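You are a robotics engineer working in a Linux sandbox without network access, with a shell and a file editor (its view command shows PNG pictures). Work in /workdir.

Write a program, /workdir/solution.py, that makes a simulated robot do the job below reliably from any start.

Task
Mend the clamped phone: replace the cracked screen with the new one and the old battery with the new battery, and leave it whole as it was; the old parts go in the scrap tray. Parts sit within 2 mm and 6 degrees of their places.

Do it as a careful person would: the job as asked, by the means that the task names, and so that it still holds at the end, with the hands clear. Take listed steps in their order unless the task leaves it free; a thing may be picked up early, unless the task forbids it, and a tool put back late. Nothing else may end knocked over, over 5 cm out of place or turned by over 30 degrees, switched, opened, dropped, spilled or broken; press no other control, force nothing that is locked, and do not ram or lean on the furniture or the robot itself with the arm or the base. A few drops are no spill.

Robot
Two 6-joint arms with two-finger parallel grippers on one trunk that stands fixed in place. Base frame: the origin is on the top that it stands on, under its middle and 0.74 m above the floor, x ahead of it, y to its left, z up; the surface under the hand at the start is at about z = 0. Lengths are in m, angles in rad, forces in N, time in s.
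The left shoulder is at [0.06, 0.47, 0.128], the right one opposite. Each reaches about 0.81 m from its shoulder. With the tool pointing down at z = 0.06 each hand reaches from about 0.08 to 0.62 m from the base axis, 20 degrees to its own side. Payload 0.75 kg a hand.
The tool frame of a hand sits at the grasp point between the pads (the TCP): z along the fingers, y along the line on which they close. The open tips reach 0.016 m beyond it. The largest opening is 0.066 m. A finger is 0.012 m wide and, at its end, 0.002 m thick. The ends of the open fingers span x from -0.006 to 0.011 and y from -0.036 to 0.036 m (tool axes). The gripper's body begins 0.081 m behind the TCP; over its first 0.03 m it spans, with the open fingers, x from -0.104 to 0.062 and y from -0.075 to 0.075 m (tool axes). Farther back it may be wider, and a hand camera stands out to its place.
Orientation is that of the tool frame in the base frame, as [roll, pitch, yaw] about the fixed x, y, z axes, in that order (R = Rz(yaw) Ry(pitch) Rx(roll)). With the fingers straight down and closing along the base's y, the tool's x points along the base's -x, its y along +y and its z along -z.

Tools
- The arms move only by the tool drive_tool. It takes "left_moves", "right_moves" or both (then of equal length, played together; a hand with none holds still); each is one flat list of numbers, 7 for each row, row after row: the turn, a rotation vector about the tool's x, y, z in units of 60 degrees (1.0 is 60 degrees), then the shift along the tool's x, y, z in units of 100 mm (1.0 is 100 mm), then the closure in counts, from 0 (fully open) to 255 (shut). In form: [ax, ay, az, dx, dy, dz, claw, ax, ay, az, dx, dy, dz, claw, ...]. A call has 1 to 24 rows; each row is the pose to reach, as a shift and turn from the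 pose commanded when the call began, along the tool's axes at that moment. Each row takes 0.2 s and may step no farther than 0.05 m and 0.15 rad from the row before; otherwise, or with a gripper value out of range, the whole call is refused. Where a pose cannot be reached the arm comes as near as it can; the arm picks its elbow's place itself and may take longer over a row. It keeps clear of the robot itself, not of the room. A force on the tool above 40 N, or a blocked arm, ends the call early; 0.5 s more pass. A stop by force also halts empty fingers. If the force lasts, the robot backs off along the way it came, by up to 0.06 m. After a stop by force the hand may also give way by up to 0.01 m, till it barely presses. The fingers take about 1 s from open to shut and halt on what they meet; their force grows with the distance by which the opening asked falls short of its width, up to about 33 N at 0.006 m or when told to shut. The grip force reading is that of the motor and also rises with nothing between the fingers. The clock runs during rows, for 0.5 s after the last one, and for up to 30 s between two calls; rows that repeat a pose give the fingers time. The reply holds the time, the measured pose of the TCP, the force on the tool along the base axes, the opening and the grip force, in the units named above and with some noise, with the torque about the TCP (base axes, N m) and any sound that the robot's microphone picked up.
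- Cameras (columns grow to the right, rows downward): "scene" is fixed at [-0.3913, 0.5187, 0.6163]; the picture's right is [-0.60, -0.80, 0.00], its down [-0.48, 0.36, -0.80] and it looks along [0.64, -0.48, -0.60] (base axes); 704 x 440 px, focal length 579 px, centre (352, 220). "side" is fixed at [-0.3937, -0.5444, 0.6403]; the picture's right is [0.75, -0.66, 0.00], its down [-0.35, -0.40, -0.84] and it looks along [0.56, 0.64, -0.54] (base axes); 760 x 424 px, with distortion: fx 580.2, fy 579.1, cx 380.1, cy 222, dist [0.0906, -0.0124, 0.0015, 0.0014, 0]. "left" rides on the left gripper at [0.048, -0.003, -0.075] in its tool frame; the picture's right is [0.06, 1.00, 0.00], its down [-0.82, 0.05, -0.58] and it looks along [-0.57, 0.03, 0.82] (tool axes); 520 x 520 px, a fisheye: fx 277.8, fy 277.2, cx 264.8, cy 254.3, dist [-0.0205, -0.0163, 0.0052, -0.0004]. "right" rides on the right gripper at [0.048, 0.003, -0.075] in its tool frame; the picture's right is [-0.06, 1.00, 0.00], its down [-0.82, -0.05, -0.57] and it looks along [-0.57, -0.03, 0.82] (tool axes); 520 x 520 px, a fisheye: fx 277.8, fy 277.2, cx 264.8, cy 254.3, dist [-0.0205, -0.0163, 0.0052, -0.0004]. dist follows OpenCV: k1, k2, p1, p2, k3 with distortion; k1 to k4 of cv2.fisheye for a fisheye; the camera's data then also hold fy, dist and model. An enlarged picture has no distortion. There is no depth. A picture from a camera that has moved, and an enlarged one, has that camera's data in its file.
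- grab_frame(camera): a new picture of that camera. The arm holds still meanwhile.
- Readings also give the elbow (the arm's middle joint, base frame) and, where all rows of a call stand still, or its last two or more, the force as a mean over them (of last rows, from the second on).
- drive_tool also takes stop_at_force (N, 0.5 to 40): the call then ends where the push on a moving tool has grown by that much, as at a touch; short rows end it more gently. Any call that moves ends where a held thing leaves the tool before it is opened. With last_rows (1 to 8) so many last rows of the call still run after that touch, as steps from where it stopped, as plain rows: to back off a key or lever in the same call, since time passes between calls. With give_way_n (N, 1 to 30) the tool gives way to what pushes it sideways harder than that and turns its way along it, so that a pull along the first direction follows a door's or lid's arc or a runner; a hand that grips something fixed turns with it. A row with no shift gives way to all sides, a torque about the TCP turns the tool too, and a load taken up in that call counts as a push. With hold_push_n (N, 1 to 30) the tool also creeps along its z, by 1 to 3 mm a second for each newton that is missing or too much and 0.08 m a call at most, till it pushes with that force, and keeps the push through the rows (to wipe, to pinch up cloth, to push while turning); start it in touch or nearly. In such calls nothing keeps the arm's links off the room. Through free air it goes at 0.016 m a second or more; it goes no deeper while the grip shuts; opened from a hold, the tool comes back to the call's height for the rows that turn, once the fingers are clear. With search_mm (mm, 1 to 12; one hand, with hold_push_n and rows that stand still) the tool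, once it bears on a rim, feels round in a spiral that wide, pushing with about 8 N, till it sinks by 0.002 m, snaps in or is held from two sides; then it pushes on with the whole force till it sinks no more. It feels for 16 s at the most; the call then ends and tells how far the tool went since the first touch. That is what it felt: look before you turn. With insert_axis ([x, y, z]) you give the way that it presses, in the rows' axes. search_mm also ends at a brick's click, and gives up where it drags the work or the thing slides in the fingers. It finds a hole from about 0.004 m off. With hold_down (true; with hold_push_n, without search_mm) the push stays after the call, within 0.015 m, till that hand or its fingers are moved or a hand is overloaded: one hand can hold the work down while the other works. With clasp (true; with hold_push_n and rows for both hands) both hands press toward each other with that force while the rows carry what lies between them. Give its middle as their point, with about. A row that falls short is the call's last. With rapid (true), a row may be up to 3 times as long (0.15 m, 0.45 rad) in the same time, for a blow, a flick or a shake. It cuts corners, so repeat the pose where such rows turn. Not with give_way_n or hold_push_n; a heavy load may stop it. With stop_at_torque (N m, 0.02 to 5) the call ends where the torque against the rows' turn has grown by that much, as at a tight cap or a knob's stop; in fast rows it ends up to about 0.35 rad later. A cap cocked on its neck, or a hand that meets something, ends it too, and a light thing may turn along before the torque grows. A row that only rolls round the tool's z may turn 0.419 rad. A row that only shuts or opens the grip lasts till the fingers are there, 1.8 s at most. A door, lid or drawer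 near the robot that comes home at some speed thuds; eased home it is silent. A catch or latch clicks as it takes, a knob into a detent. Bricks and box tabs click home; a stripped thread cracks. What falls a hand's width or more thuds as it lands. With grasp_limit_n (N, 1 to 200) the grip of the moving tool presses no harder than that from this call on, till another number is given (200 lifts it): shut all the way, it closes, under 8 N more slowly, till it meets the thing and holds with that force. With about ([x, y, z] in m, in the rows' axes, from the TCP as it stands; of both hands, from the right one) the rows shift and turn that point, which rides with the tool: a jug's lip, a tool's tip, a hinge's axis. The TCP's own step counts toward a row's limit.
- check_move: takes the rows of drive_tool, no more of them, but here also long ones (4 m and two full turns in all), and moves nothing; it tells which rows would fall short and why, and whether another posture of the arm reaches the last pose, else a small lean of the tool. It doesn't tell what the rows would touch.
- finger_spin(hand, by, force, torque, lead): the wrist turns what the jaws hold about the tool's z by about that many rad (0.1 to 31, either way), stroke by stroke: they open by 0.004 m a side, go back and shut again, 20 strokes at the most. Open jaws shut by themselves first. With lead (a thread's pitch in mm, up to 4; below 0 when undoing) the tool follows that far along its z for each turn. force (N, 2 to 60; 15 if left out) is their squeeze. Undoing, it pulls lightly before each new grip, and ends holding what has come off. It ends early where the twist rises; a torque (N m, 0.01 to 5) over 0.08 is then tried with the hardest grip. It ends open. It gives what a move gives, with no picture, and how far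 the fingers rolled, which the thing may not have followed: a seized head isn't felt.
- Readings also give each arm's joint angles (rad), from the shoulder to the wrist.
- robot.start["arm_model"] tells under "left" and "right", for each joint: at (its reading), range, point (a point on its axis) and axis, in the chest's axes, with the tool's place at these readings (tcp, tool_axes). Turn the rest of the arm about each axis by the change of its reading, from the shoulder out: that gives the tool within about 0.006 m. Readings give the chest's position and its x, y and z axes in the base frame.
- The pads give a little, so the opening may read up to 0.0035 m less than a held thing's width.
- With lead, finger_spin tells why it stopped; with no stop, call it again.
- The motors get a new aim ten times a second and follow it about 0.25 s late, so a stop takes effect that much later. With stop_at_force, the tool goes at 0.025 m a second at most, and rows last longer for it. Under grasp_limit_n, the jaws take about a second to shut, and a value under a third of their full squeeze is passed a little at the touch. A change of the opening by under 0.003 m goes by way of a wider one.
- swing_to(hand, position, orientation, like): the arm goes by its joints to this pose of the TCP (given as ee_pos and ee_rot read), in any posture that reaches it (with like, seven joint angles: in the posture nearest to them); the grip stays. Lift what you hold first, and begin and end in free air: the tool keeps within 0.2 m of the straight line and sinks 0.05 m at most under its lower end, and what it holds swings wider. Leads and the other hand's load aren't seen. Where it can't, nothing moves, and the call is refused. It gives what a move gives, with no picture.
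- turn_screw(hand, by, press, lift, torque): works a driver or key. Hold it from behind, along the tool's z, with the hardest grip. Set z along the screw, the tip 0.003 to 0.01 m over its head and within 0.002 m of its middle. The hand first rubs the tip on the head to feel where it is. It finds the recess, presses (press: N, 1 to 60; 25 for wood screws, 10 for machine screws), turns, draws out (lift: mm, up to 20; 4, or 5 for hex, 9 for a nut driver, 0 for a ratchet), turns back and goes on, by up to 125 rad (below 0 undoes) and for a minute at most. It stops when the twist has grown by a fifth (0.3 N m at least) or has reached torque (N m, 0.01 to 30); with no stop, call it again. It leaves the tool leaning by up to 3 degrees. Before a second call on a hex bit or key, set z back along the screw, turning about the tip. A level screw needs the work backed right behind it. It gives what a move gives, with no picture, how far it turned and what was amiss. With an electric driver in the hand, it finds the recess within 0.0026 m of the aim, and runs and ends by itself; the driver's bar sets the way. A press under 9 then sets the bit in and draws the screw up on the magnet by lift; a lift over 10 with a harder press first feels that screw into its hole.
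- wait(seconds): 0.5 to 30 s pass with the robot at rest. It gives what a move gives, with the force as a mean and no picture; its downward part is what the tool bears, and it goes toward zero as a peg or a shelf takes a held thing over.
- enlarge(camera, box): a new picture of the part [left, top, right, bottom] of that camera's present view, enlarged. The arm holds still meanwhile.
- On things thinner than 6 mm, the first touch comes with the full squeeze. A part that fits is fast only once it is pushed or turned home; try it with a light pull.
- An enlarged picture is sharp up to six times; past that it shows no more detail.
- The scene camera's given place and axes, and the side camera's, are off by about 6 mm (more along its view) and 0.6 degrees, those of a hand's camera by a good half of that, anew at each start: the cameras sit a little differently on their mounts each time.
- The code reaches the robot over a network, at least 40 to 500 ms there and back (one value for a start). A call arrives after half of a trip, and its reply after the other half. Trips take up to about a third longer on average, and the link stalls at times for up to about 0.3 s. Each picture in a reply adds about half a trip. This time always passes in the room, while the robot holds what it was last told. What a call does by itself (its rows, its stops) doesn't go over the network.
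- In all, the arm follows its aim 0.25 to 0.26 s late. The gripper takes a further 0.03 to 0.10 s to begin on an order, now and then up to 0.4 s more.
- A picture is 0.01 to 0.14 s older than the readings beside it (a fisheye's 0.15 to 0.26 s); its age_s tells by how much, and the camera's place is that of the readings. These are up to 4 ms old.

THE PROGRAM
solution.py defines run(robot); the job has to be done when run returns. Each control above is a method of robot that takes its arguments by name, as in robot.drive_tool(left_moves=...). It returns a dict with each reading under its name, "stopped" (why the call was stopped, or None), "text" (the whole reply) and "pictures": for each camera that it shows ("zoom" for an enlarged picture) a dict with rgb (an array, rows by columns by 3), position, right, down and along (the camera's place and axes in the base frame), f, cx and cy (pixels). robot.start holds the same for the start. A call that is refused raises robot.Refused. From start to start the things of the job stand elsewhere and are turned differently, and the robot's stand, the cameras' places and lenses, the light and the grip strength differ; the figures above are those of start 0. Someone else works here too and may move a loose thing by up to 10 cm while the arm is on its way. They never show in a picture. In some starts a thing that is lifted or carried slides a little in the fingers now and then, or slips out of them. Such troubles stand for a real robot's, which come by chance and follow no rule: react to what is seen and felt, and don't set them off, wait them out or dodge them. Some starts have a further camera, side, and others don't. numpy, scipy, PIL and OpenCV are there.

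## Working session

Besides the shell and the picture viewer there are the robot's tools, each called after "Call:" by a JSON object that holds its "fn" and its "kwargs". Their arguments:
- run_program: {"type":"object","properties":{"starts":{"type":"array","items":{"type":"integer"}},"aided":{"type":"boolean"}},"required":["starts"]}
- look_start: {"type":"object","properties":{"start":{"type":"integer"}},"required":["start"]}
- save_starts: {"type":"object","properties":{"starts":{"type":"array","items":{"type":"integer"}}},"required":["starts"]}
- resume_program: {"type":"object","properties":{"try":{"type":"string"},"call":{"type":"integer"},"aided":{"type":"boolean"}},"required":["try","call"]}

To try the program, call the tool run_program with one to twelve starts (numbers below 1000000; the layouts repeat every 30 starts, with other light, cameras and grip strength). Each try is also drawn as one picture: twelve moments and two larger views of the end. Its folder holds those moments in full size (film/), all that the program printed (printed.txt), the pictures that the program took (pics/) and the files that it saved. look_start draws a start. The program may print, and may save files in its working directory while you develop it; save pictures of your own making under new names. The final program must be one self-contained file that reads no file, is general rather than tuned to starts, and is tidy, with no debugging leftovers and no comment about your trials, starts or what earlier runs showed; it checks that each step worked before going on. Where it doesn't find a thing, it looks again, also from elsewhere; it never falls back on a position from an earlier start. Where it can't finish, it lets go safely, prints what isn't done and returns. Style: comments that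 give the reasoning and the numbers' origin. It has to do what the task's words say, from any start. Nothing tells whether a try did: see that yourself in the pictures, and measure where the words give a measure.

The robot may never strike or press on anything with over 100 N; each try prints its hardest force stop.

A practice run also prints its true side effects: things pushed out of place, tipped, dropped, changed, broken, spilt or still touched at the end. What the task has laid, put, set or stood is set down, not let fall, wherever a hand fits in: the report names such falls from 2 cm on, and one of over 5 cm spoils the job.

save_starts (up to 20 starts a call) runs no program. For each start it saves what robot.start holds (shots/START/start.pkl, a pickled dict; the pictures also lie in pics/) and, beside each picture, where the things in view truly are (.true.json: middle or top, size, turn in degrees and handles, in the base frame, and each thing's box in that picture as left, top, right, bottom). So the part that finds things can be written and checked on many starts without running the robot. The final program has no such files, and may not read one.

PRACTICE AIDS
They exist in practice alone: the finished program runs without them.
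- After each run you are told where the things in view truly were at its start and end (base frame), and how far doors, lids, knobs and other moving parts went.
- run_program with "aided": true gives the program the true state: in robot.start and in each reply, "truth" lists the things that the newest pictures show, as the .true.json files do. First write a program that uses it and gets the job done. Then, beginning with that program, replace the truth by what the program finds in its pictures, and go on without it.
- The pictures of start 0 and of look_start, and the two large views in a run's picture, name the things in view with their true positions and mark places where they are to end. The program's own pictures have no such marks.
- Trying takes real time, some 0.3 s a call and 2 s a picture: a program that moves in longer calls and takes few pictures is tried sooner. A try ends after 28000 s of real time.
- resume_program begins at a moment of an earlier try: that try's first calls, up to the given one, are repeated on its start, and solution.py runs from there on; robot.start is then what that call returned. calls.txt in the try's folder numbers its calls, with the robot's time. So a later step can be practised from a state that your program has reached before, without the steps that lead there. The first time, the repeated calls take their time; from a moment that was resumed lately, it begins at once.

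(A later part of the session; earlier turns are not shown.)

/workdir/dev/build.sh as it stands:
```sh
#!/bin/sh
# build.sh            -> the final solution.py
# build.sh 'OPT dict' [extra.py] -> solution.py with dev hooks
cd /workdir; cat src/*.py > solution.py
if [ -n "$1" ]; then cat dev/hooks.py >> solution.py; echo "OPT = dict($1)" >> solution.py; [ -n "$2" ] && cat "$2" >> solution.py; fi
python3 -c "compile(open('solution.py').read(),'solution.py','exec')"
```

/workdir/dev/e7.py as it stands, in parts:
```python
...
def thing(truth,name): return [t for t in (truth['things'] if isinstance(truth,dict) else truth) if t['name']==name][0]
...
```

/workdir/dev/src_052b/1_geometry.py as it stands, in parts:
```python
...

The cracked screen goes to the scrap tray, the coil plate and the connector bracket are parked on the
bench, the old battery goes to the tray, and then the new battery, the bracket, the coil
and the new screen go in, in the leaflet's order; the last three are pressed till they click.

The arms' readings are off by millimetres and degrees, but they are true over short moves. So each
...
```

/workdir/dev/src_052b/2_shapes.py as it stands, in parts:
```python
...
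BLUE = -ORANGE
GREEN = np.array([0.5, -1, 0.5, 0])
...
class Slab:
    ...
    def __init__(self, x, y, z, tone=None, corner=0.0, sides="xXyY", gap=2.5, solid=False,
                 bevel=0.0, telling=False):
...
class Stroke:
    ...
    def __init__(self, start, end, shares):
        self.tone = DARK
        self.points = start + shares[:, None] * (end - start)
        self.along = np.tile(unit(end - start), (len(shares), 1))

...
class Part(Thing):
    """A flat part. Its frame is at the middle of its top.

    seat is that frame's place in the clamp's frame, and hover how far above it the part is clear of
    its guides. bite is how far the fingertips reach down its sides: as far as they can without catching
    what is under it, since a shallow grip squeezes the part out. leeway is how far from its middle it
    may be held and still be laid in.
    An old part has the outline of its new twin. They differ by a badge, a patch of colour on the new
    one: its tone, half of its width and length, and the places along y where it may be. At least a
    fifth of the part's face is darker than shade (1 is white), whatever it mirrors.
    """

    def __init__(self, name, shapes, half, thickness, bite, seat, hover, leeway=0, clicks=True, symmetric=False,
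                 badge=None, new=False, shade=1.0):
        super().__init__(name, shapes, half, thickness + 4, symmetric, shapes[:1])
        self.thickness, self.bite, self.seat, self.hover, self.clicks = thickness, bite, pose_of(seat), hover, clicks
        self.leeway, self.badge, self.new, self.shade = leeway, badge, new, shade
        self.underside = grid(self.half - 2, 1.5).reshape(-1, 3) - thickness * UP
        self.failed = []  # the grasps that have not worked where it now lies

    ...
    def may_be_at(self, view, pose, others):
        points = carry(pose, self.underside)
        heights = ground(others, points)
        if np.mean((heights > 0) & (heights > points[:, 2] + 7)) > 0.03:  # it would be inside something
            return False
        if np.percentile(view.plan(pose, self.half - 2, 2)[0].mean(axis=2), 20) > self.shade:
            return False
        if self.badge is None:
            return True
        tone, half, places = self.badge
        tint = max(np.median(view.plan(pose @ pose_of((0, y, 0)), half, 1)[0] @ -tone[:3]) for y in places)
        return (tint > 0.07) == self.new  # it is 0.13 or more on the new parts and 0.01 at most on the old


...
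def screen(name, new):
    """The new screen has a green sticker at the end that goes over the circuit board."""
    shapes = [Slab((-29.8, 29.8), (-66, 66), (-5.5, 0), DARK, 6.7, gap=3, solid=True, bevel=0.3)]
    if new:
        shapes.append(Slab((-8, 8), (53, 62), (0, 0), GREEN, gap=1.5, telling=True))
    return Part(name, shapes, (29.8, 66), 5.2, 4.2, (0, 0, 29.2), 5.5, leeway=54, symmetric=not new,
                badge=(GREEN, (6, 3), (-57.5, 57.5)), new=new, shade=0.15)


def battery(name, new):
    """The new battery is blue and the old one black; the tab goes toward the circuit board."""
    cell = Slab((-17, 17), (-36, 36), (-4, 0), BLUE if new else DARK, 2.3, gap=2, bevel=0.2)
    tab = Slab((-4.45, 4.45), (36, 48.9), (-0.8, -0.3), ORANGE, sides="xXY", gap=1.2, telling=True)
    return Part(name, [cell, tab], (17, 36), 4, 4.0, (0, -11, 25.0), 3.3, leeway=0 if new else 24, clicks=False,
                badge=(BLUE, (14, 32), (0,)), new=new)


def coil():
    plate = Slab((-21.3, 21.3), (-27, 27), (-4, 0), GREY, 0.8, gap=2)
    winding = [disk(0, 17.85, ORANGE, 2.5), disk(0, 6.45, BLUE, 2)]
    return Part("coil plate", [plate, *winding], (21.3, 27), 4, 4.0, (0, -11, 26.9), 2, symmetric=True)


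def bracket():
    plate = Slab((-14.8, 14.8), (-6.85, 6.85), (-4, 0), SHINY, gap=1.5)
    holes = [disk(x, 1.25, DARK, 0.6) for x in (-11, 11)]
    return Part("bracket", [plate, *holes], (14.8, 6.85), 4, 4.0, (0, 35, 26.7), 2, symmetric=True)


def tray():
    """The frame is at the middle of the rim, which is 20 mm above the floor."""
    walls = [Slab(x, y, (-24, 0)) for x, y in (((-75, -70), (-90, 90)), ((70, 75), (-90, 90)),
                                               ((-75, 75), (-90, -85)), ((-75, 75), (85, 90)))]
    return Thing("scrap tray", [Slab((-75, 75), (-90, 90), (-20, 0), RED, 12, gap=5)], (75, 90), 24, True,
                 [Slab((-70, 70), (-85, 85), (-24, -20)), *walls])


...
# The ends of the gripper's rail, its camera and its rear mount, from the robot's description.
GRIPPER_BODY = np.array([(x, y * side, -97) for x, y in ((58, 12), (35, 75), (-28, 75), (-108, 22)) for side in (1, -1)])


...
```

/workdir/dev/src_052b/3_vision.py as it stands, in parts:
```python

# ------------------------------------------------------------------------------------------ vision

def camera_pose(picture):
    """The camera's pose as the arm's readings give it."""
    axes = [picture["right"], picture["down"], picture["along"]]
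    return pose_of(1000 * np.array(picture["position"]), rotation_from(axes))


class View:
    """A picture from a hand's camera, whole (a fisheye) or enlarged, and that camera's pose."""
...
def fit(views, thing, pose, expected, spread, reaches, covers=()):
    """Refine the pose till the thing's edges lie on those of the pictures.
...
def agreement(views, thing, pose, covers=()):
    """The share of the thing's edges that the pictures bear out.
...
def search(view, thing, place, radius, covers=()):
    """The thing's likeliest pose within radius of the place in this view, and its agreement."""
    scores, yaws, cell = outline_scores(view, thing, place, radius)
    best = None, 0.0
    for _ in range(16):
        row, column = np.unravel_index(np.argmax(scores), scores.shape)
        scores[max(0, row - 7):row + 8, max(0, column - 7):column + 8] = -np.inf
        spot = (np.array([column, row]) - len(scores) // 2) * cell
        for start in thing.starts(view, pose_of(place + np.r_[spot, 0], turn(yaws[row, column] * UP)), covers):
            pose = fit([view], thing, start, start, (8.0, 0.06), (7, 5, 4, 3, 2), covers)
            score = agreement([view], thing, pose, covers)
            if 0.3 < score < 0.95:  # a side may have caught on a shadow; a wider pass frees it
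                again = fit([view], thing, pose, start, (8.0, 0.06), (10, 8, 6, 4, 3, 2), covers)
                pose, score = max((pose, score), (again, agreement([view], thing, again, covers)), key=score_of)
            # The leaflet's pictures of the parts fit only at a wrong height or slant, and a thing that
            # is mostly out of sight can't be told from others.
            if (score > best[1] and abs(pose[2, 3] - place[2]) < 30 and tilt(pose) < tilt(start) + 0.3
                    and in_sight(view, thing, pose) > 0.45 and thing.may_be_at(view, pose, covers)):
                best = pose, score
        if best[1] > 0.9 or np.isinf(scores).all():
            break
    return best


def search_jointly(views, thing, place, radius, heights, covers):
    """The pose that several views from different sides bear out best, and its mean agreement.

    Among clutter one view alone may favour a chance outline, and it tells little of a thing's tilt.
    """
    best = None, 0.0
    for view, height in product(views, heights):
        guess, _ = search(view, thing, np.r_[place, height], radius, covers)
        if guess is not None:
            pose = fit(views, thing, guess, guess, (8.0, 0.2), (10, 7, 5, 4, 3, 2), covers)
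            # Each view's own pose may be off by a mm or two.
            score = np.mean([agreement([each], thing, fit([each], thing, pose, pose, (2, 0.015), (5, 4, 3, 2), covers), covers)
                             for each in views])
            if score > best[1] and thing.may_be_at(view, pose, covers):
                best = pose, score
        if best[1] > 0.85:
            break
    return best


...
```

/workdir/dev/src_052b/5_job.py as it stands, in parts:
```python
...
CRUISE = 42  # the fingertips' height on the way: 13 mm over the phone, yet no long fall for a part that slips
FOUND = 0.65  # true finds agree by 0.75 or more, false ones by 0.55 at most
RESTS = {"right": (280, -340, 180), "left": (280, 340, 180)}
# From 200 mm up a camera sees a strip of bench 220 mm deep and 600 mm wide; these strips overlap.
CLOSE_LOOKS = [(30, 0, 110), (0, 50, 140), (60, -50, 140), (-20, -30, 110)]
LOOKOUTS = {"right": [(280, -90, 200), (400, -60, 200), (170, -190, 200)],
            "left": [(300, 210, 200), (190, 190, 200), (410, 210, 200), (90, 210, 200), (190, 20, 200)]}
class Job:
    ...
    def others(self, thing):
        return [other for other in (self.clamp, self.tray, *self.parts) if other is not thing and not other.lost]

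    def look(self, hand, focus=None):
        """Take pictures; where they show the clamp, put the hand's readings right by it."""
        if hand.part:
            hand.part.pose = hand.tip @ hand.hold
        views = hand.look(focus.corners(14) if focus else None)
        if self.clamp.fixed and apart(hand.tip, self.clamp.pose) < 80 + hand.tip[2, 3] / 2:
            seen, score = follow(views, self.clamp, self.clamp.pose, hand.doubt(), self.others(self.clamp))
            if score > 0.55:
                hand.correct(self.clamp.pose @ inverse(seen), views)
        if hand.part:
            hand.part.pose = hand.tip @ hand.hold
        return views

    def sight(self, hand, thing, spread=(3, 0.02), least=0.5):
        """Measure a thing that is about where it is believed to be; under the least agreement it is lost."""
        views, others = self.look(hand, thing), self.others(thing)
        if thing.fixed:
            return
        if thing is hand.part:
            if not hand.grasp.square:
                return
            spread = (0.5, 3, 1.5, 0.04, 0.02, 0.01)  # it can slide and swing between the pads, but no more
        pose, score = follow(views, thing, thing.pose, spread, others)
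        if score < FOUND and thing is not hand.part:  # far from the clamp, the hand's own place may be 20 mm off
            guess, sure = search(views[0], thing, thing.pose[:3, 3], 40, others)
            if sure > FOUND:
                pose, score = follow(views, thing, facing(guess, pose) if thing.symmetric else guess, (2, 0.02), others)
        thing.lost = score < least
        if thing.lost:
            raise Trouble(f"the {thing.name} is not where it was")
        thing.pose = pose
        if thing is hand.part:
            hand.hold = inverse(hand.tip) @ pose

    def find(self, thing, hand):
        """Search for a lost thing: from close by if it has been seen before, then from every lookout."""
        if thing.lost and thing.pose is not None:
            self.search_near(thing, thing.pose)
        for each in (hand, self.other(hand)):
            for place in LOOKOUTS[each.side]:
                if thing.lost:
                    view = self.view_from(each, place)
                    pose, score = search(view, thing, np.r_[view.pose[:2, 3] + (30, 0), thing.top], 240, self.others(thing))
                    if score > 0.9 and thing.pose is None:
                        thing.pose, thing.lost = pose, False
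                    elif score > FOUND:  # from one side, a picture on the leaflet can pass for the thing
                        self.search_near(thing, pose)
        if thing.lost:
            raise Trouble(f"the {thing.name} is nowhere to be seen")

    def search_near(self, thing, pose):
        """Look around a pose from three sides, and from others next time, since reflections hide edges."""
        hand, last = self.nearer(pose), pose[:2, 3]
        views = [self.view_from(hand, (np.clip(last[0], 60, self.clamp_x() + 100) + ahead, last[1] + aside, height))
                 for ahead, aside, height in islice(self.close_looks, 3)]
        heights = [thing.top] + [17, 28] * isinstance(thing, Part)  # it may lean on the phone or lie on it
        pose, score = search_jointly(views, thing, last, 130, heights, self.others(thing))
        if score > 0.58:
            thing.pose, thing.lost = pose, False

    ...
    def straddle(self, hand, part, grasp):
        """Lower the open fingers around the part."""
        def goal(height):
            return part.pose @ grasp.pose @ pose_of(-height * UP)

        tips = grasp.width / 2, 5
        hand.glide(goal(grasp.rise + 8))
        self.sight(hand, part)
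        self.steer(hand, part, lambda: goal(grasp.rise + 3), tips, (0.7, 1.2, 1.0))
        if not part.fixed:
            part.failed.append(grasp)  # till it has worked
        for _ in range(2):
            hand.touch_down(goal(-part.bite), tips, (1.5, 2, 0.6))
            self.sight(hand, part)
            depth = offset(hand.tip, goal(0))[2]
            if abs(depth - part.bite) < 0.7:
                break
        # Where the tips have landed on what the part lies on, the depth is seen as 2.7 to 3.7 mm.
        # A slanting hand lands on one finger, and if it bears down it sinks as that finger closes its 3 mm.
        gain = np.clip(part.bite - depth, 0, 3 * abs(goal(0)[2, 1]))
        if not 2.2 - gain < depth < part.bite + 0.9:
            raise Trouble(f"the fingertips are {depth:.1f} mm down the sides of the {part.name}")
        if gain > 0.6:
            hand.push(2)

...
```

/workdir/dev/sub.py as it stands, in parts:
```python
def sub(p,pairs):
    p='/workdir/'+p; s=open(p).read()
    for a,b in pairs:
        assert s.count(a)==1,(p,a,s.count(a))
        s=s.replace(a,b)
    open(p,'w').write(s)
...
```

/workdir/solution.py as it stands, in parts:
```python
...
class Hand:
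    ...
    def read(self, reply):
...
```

View /tmp/flip.png

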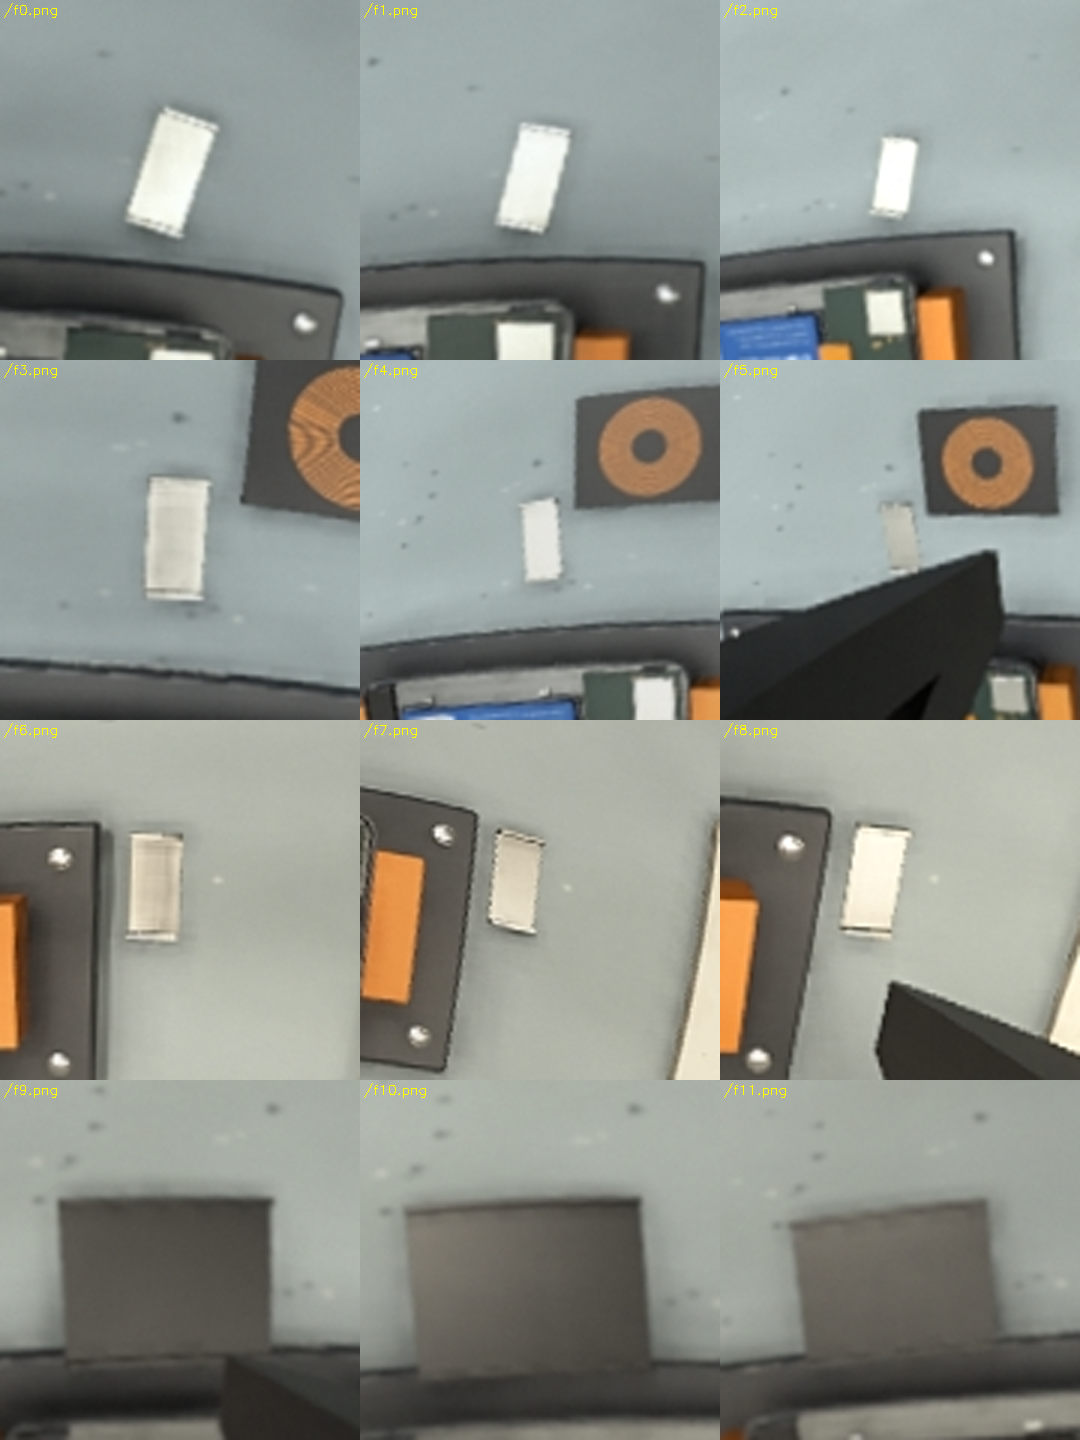

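```bash
cd /workdir; python3 - <<'E'
exec(open('/workdir/dev/sub.py').read())
sub('src/1_geometry.py',[('''The cracked screen goes to the scrap tray, the coil plate and the connector bracket are parked on the
bench, the old battery goes to the tray, and then the new battery, the bracket, the coil
and the new screen go in, in the leaflet's order; the last three are pressed till they click.
''','''The cracked screen goes to the scrap tray, the coil plate and the connector bracket are parked on the
bench, and the old battery goes to the tray. Then the new battery, the bracket, the coil plate and the
new screen go in, in the leaflet's order; the last three are pressed till they click.
''')])
sub('src/2_shapes.py',[
('''        return (tint > 0.07) == self.new  # it is 0.13 or more on the new parts and 0.01 at most on the old
''','''        return (tint > 0.07) == self.new  # half of a badge's tint in poor light
'''),
('''    return Part(name, shapes, (29.8, 66), 5.2, 4.2, (0, 0, 29.2), 5.5, leeway=54, symmetric=not new,
                badge=(GREEN, (6, 3), (-57.5, 57.5)), new=new, shade=0.15)''',
'''    return Part(name, shapes, thickness=5.2, bite=4.2, seat=(0, 0, 29.2), hover=5.5, leeway=54,
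                symmetric=not new, badge=(GREEN, (6, 3), (-57.5, 57.5)), new=new, shade=0.15)'''),
('''    return Part(name, [cell, tab], (17, 36), 4, 4.0, (0, -11, 25.0), 3.3, leeway=0 if new else 24, clicks=False,
                badge=(BLUE, (14, 32), (0,)), new=new)''',
'''    return Part(name, [cell, tab], thickness=4, bite=4, seat=(0, -11, 25), hover=3.3, leeway=0 if new else 24,
                clicks=False, badge=(BLUE, (14, 32), (0,)), new=new)'''),
('''    return Part("coil plate", [plate, *winding], (21.3, 27), 4, 4.0, (0, -11, 26.9), 2, symmetric=True)''',
 '''    return Part("coil plate", [plate, *winding], thickness=4, bite=4, seat=(0, -11, 26.9), hover=2, symmetric=True)'''),
('''    return Part("bracket", [plate, *holes], (14.8, 6.85), 4, 4.0, (0, 35, 26.7), 2, symmetric=True)''',
 '''    return Part("bracket", [plate, *holes], thickness=4, bite=4, seat=(0, 35, 26.7), hover=2, symmetric=True)'''),
('''    def __init__(self, name, shapes, half, thickness, bite, seat, hover, leeway=0, clicks=True, symmetric=False,
                 badge=None, new=False, shade=1.0):
        super().__init__(name, shapes, half, thickness + 4, symmetric, shapes[:1])''',
'''    def __init__(self, name, shapes, thickness, bite, seat, hover, leeway=0, clicks=True, symmetric=False,
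                 badge=None, new=False, shade=1.0):
        super().__init__(name, shapes, shapes[0].high[:2], thickness + 4, symmetric, shapes[:1])'''),
('''    """A flat part. Its frame is at the middle of its top.
''','''    """A flat part. Its first shape is its body, and its frame is at the middle of that body's top.
'''),
('''GRIPPER_BODY = np.array([(x, y * side, -97) for x, y in ((58, 12), (35, 75), (-28, 75), (-108, 22)) for side in (1, -1)])''',
'''GRIPPER_BODY = np.array([(x, y * side, -97) for x, y in ((58, 12), (35, 75), (-28, 75), (-108, 22))
                         for side in (1, -1)])'''),
])
sub('src/3_vision.py',[
('''# ------------------------------------------------------------------------------------------ vision

''','''# ------------------------------------------------------------------------------------------ vision
# Agreement is the share of a thing's edges that the pictures bear out. Glare and shadow may hide a third
# of a true outline, and among clutter a chance one may match half. So a thing counts as SEEN where it is
# expected, as FOUND elsewhere, and as SURE when no further look is needed.

SEEN, FOUND, SURE = 0.5, 0.65, 0.9


'''),
('''        if best[1] > 0.9 or np.isinf(scores).all():''','''        if best[1] > SURE or np.isinf(scores).all():'''),
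('''            # Each view's own pose may be off by a mm or two.
            score = np.mean([agreement([each], thing, fit([each], thing, pose, pose, (2, 0.015), (5, 4, 3, 2), covers), covers)
                             for each in views])
''','''            # Each view's own pose may be off by a mm or two.
            own = [fit([each], thing, pose, pose, (2, 0.015), (5, 4, 3, 2), covers) for each in views]
            score = np.mean([agreement([each], thing, seen, covers) for each, seen in zip(views, own)])
'''),
])
sub('src/5_job.py',[
('''FOUND = 0.65  # true finds agree by 0.75 or more, false ones by 0.55 at most
RESTS = {"right": (280, -340, 180), "left": (280, 340, 180)}
# From 200 mm up a camera sees a strip of bench 220 mm deep and 600 mm wide; these strips overlap.
CLOSE_LOOKS = [(30, 0, 110), (0, 50, 140), (60, -50, 140), (-20, -30, 110)]
''','''RESTS = {"right": (280, -340, 180), "left": (280, 340, 180)}  # each out of the other hand's way
# Close looks at a place, as ahead of it, aside and height; they differ by 20 degrees or so in their line of sight.
CLOSE_LOOKS = [(30, 0, 110), (0, 50, 140), (60, -50, 140), (-20, -30, 110)]
# From 200 mm up a camera sees a strip of bench 220 mm deep and 600 mm wide; these strips overlap.
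'''),
('''            if score > 0.55:
                hand.correct''','''            if score > SEEN + 0.05:  # a wrong correction is worse than none
                hand.correct'''),
('''spread=(3, 0.02), least=0.5):''','''spread=(3, 0.02), least=SEEN):'''),
('''                    pose, score = search(view, thing, np.r_[view.pose[:2, 3] + (30, 0), thing.top], 240, self.others(thing))
                    if score > 0.9 and thing.pose is None:''','''                    middle = np.r_[view.pose[:2, 3] + (30, 0), thing.top]
                    pose, score = search(view, thing, middle, 240, self.others(thing))
                    if score > SURE and thing.pose is None:'''),
('''        if score > 0.58:
            thing.pose''','''        # Three views count for more than one; but the bracket is so small and plain that chance matches much of it.
        if score > (0.8 if thing is self.bracket else (SEEN + FOUND) / 2):
            thing.pose'''),
('''        # Where the tips have landed on what the part lies on, the depth is seen as 2.7 to 3.7 mm.
''','''        # The camera tells depth least well: tips that stand on the part's ground may seem 1.5 mm short of it.
'''),
])
E
awk 'length>120 {print FILENAME": "FNR": "length}' src/*.py; dev/build.sh; python3 -c "
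import solution as s
for p in (s.screen('a',1),s.battery('b',1),s.coil(),s.bracket()): print(p.half,p.thickness,p.bite,p.hover,p.top)"; rm -rf __pycache__; grep -n '#' solution.py | cut -c1-170
```

```text
[29.8 66. ] 5.2 4.2 5.5 9.2
[17. 36.] 4 4 3.3 8
[21.3 27. ] 4 4 2 8
[14.8   6.85] 4 4 2 8
37:# ---------------------------------------------------------------------------------------- geometry
127:# ------------------------------------------------------------------------------------------ shapes
128:# A thing is known by its edges. An edge's tone is the way the colour (red, green, blue) changes from
129:# the shape to its surround; only the sign is relied on, since light and colour cast differ. A fourth
130:# figure tells how much a change of any other kind counts.
137:RED = np.array([-0.4, 0.9, 0, 0])  # weighted so that a shadow within the red counts for nothing
138:SHINY = np.array([0, 0, 0, 0.6])  # bare metal is darker or lighter than its surround by what it mirrors
139:GREY = DARK + SHINY / 2  # darker than the bench, but lighter than the black battery
256:        self.opening = min(FULL_OPENING, width + 6)  # the phone's rim leaves no room for more
280:        self.failed = []  # the grasps that have not worked where it now lies
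315:        # Where a good share of the part seems sunk into its ground, its height is seen too low by that much.
351:        for _ in range(2):  # at another height the same outline is elsewhere on the line of sight
359:        if np.mean((heights > 0) & (heights > points[:, 2] + 7)) > 0.03:  # it would be inside something
367:        return (tint > 0.07) == self.new  # half of a badge's tint in poor light
380:# The things' measures were taken from enlarged pictures, fitted over many views to about 0.1 mm.
381:# In every frame x runs across the phone, y toward its circuit board and z up.
386:        Slab((-39.9, 39.9), (-98, 98), (0, 6), DARK, gap=4, solid=True, bevel=1),  # foot plate
387:        Slab((-19.85, 19.85), (67.2, 78.8), (6, 22.7), ORANGE, 0.5, "xXY", 1.5, bevel=0.6, telling=True),  # jaws
389:        Slab((-8, 8), (-95, -84), (6, 23)),  # the clamp's knob
390:        Slab((-30, 30), (-66, 66), (6, 21)),  # the body and its rim
399:        Slab((23.05, 26.4), (-49, 27), (21.1, 21.1), ORANGE, sides="xX", gap=3),  # flat cable
400:        Slab((-26.4, 26.4), (28, 64), (21.1, 22.7), DARK, sides="y", solid=True),  # circuit board
401:        Slab((-23.8, -8.1), (47.1, 60.8), (22.7, 24.2), LIGHT, gap=1.5),  # its shield
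402:        Slab((-26.5, 26.5), (-64, -50.8), (21.1, 23.6), DARK, sides="Y", solid=True),  # speaker box
403:        Slab((-4.3, 4.3), (-64, -55.2), (24.8, 24.8), LIGHT, sides="xXY", gap=1),  # charging port
444:# The tip frame has the tool's axes and lies midway between the ends of the fingertips.
447:FIRM_DEPTH = 2.8  # tips that reach less far down a part's sides may squeeze it out
448:# A finger's outline as the hand's camera sees it, in the tip frame with y from the pad's face:
449:# the near root, the two corners of the tip and the far root.
451:# The ends of the gripper's rail, its camera and its rear mount, from the robot's description.
477:# ------------------------------------------------------------------------------------------ vision
478:# Agreement is the share of a thing's edges that the pictures bear out. Glare and shadow may hide a third
479:# of a true outline, and among clutter a chance one may match half. So a thing counts as SEEN where it is
480:# expected, as FOUND elsewhere, and as SURE when no further look is needed.
498:        # The given centre counts from a pixel's corner; these shifts make both kinds of picture agree.
507:            self.clear[np.hypot(columns - self.centre[0], rows - self.centre[1]) > 282] = 0  # the lens's rim
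531:        rim = 2 * int(self.focal[0] / 70) + 1  # 4 fisheye pixels
571:                seen &= ~cover.solids[0].crowds(*line, 4 * np.linalg.norm(line[0]) / view.focal[0])  # 4 pixels
593:        # Grain makes steps of about 0.008; one of 0.04 is surely an edge.
595:        # The lens blurs light, not grey values, so the edge is the centroid of the slope in linear light.
723:            if 0.3 < score < 0.95:  # a side may have caught on a shadow; a wider pass frees it
726:            # The leaflet's pictures of the parts fit only at a wrong height or slant, and a thing that
727:            # is mostly out of sight can't be told from others.
746:            # Each view's own pose may be off by a mm or two.
762:# -------------------------------------------------------------------------------------------- arms
763:# The joints are waist, shoulder, elbow, forearm, wrist and roll. Each is a spring toward its command:
764:# it sags under the arm's weight, and stops short by its friction on whichever side it comes from.
765:# The figures were measured by moving each joint to and fro with the tool pointing down.
767:TURNING = [0, 1, 3, 4, 5, 6]  # their places among the seven readings
768:STIFFNESS = np.array([43, 265, 227, 10.4, 37, 10.4])  # N m / rad
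769:SAG = np.array([[0, 4.3, -9, 0.7, -0.9, 0.4], [0, -52, 0, 0, 0, 0]]) / 1000  # rad, and rad per m of reach
771:LEAST_STEP = np.array([0.8, 0.5, 0.7, 2.0, 1.0, 3.0]) / 1000  # about 0.3 mm at the tips; finer ones only scatter
773:EASY_REACH = 565  # pointing down at the bench, the arm is stretched straight at 590 mm from its shoulder
774:OUTWARD = pointing_down(np.pi)  # the camera looks away from the robot
825:        self.errors = np.zeros(6)  # the true joint angles minus those read
826:        self.shortfall = np.zeros((3, 6))  # what each joint needs beyond FRICTION, by its way (0, 1, -1)
828:        # What the fingers hold, by which grasp, its pose in the tip frame, and where the tip was when they took it.
838:        # The tool's pose is given more finely than the joint angles, so they are worked out from it.
910:                self.relax()  # meanwhile the fingers close if they are empty
943:            self.shortfall = np.clip(self.shortfall, -0.005, 0.005)  # any more is an obstacle, not friction
1035:# --------------------------------------------------------------------------------------------- job
1037:CRUISE = 42  # the fingertips' height on the way: 13 mm over the phone, yet no long fall for a part that slips
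1038:RESTS = {"right": (280, -340, 180), "left": (280, 340, 180)}  # each out of the other hand's way
1039:# Close looks at a place, as ahead of it, aside and height; they differ by 20 degrees or so in their line of sight.
1041:# From 200 mm up a camera sees a strip of bench 220 mm deep and 600 mm wide; these strips overlap.
1073:    # ----------------------------------------------------------------------------------- moving
1103:            # Turning, the gripper sweeps 130 mm around it. That is clear of the robot's mast from
1104:            # x = 190 on, and of whatever stands behind the boards up to 60 mm beyond the clamp.
1122:    # ----------------------------------------------------------------------------------- seeing
1134:            if score > SEEN + 0.05:  # a wrong correction is worse than none
1148:            spread = (0.5, 3, 1.5, 0.04, 0.02, 0.01)  # it can slide and swing between the pads, but no more
1150:        if score < FOUND and thing is not hand.part:  # far from the clamp, the hand's own place may be 20 mm off
1173:                    elif score > FOUND:  # from one side, a picture on the leaflet can pass for the thing
1183:        heights = [thing.top] + [17, 28] * isinstance(thing, Part)  # it may lean on the phone or lie on it
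1185:        # Three views count for more than one; but the bracket is so small and plain that chance matches much of it.
1255:        footprint = np.ones(2 * ((extent + (17, 10)) // cell).astype(int)[::-1] + 1, np.uint8)  # with the fingers
1260:            # Shade changes the bench's colour by a tenth; a board is lighter by a third.
1274:    # --------------------------------------------------------------------------------- handling
1312:            part.lost = not part.fixed  # till it is seen there
1321:        if start is None or part.pose[2, 3] > 20:  # on the phone it would be pushed against the other parts
1330:        hand.glide(pose_of(shift + 6 * unit(shift)) @ start, stride=3)  # the first 6 mm close the gap
1344:            part.failed.append(grasp)  # till it has worked
1351:        # The camera tells depth least well: tips that stand on the part's ground may seem 1.5 mm short of it.
1352:        # A slanting hand lands on one finger, and if it bears down it sinks as that finger closes its 3 mm.
1362:        # Down to -4 mm the way is clear enough for a gentle try.
1369:        if not -4 < hand.opening - grasp.width < 1 + grasp.rise / 2:  # the pads give by up to 3.5 mm
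1372:        if grasp.square:  # the pads have centred the part and turned it square to themselves
1375:        else:  # it is carried as if it lay level on its lowest corner
1416:        self.sight(hand, part, least=0)  # over something dark it may show badly, and a few mm don't matter here
1433:        # From right above, a held screen hides the clamp; so the hand takes its bearings from beside it.
1439:        # Any move may land a mm or two aside, so the last one is checked too. The fingers open while
1440:        # they still bear down, as that keeps the part between its guides.
1467:    # ------------------------------------------------------------------------------------ steps
1468:    # Each step begins from whatever an earlier attempt has left, and ends by checking its result.
1483:            aside = -21 if part is self.old_screen else 35  # side by side, with a finger's room between
1491:            # From 55 mm farther back the camera sees the tray's near corners past the part.
```

```bash
cd /workdir; dev/build.sh; cp solution.py dev/plain_053.py; grep -c truth solution.py
```

```text
0
```

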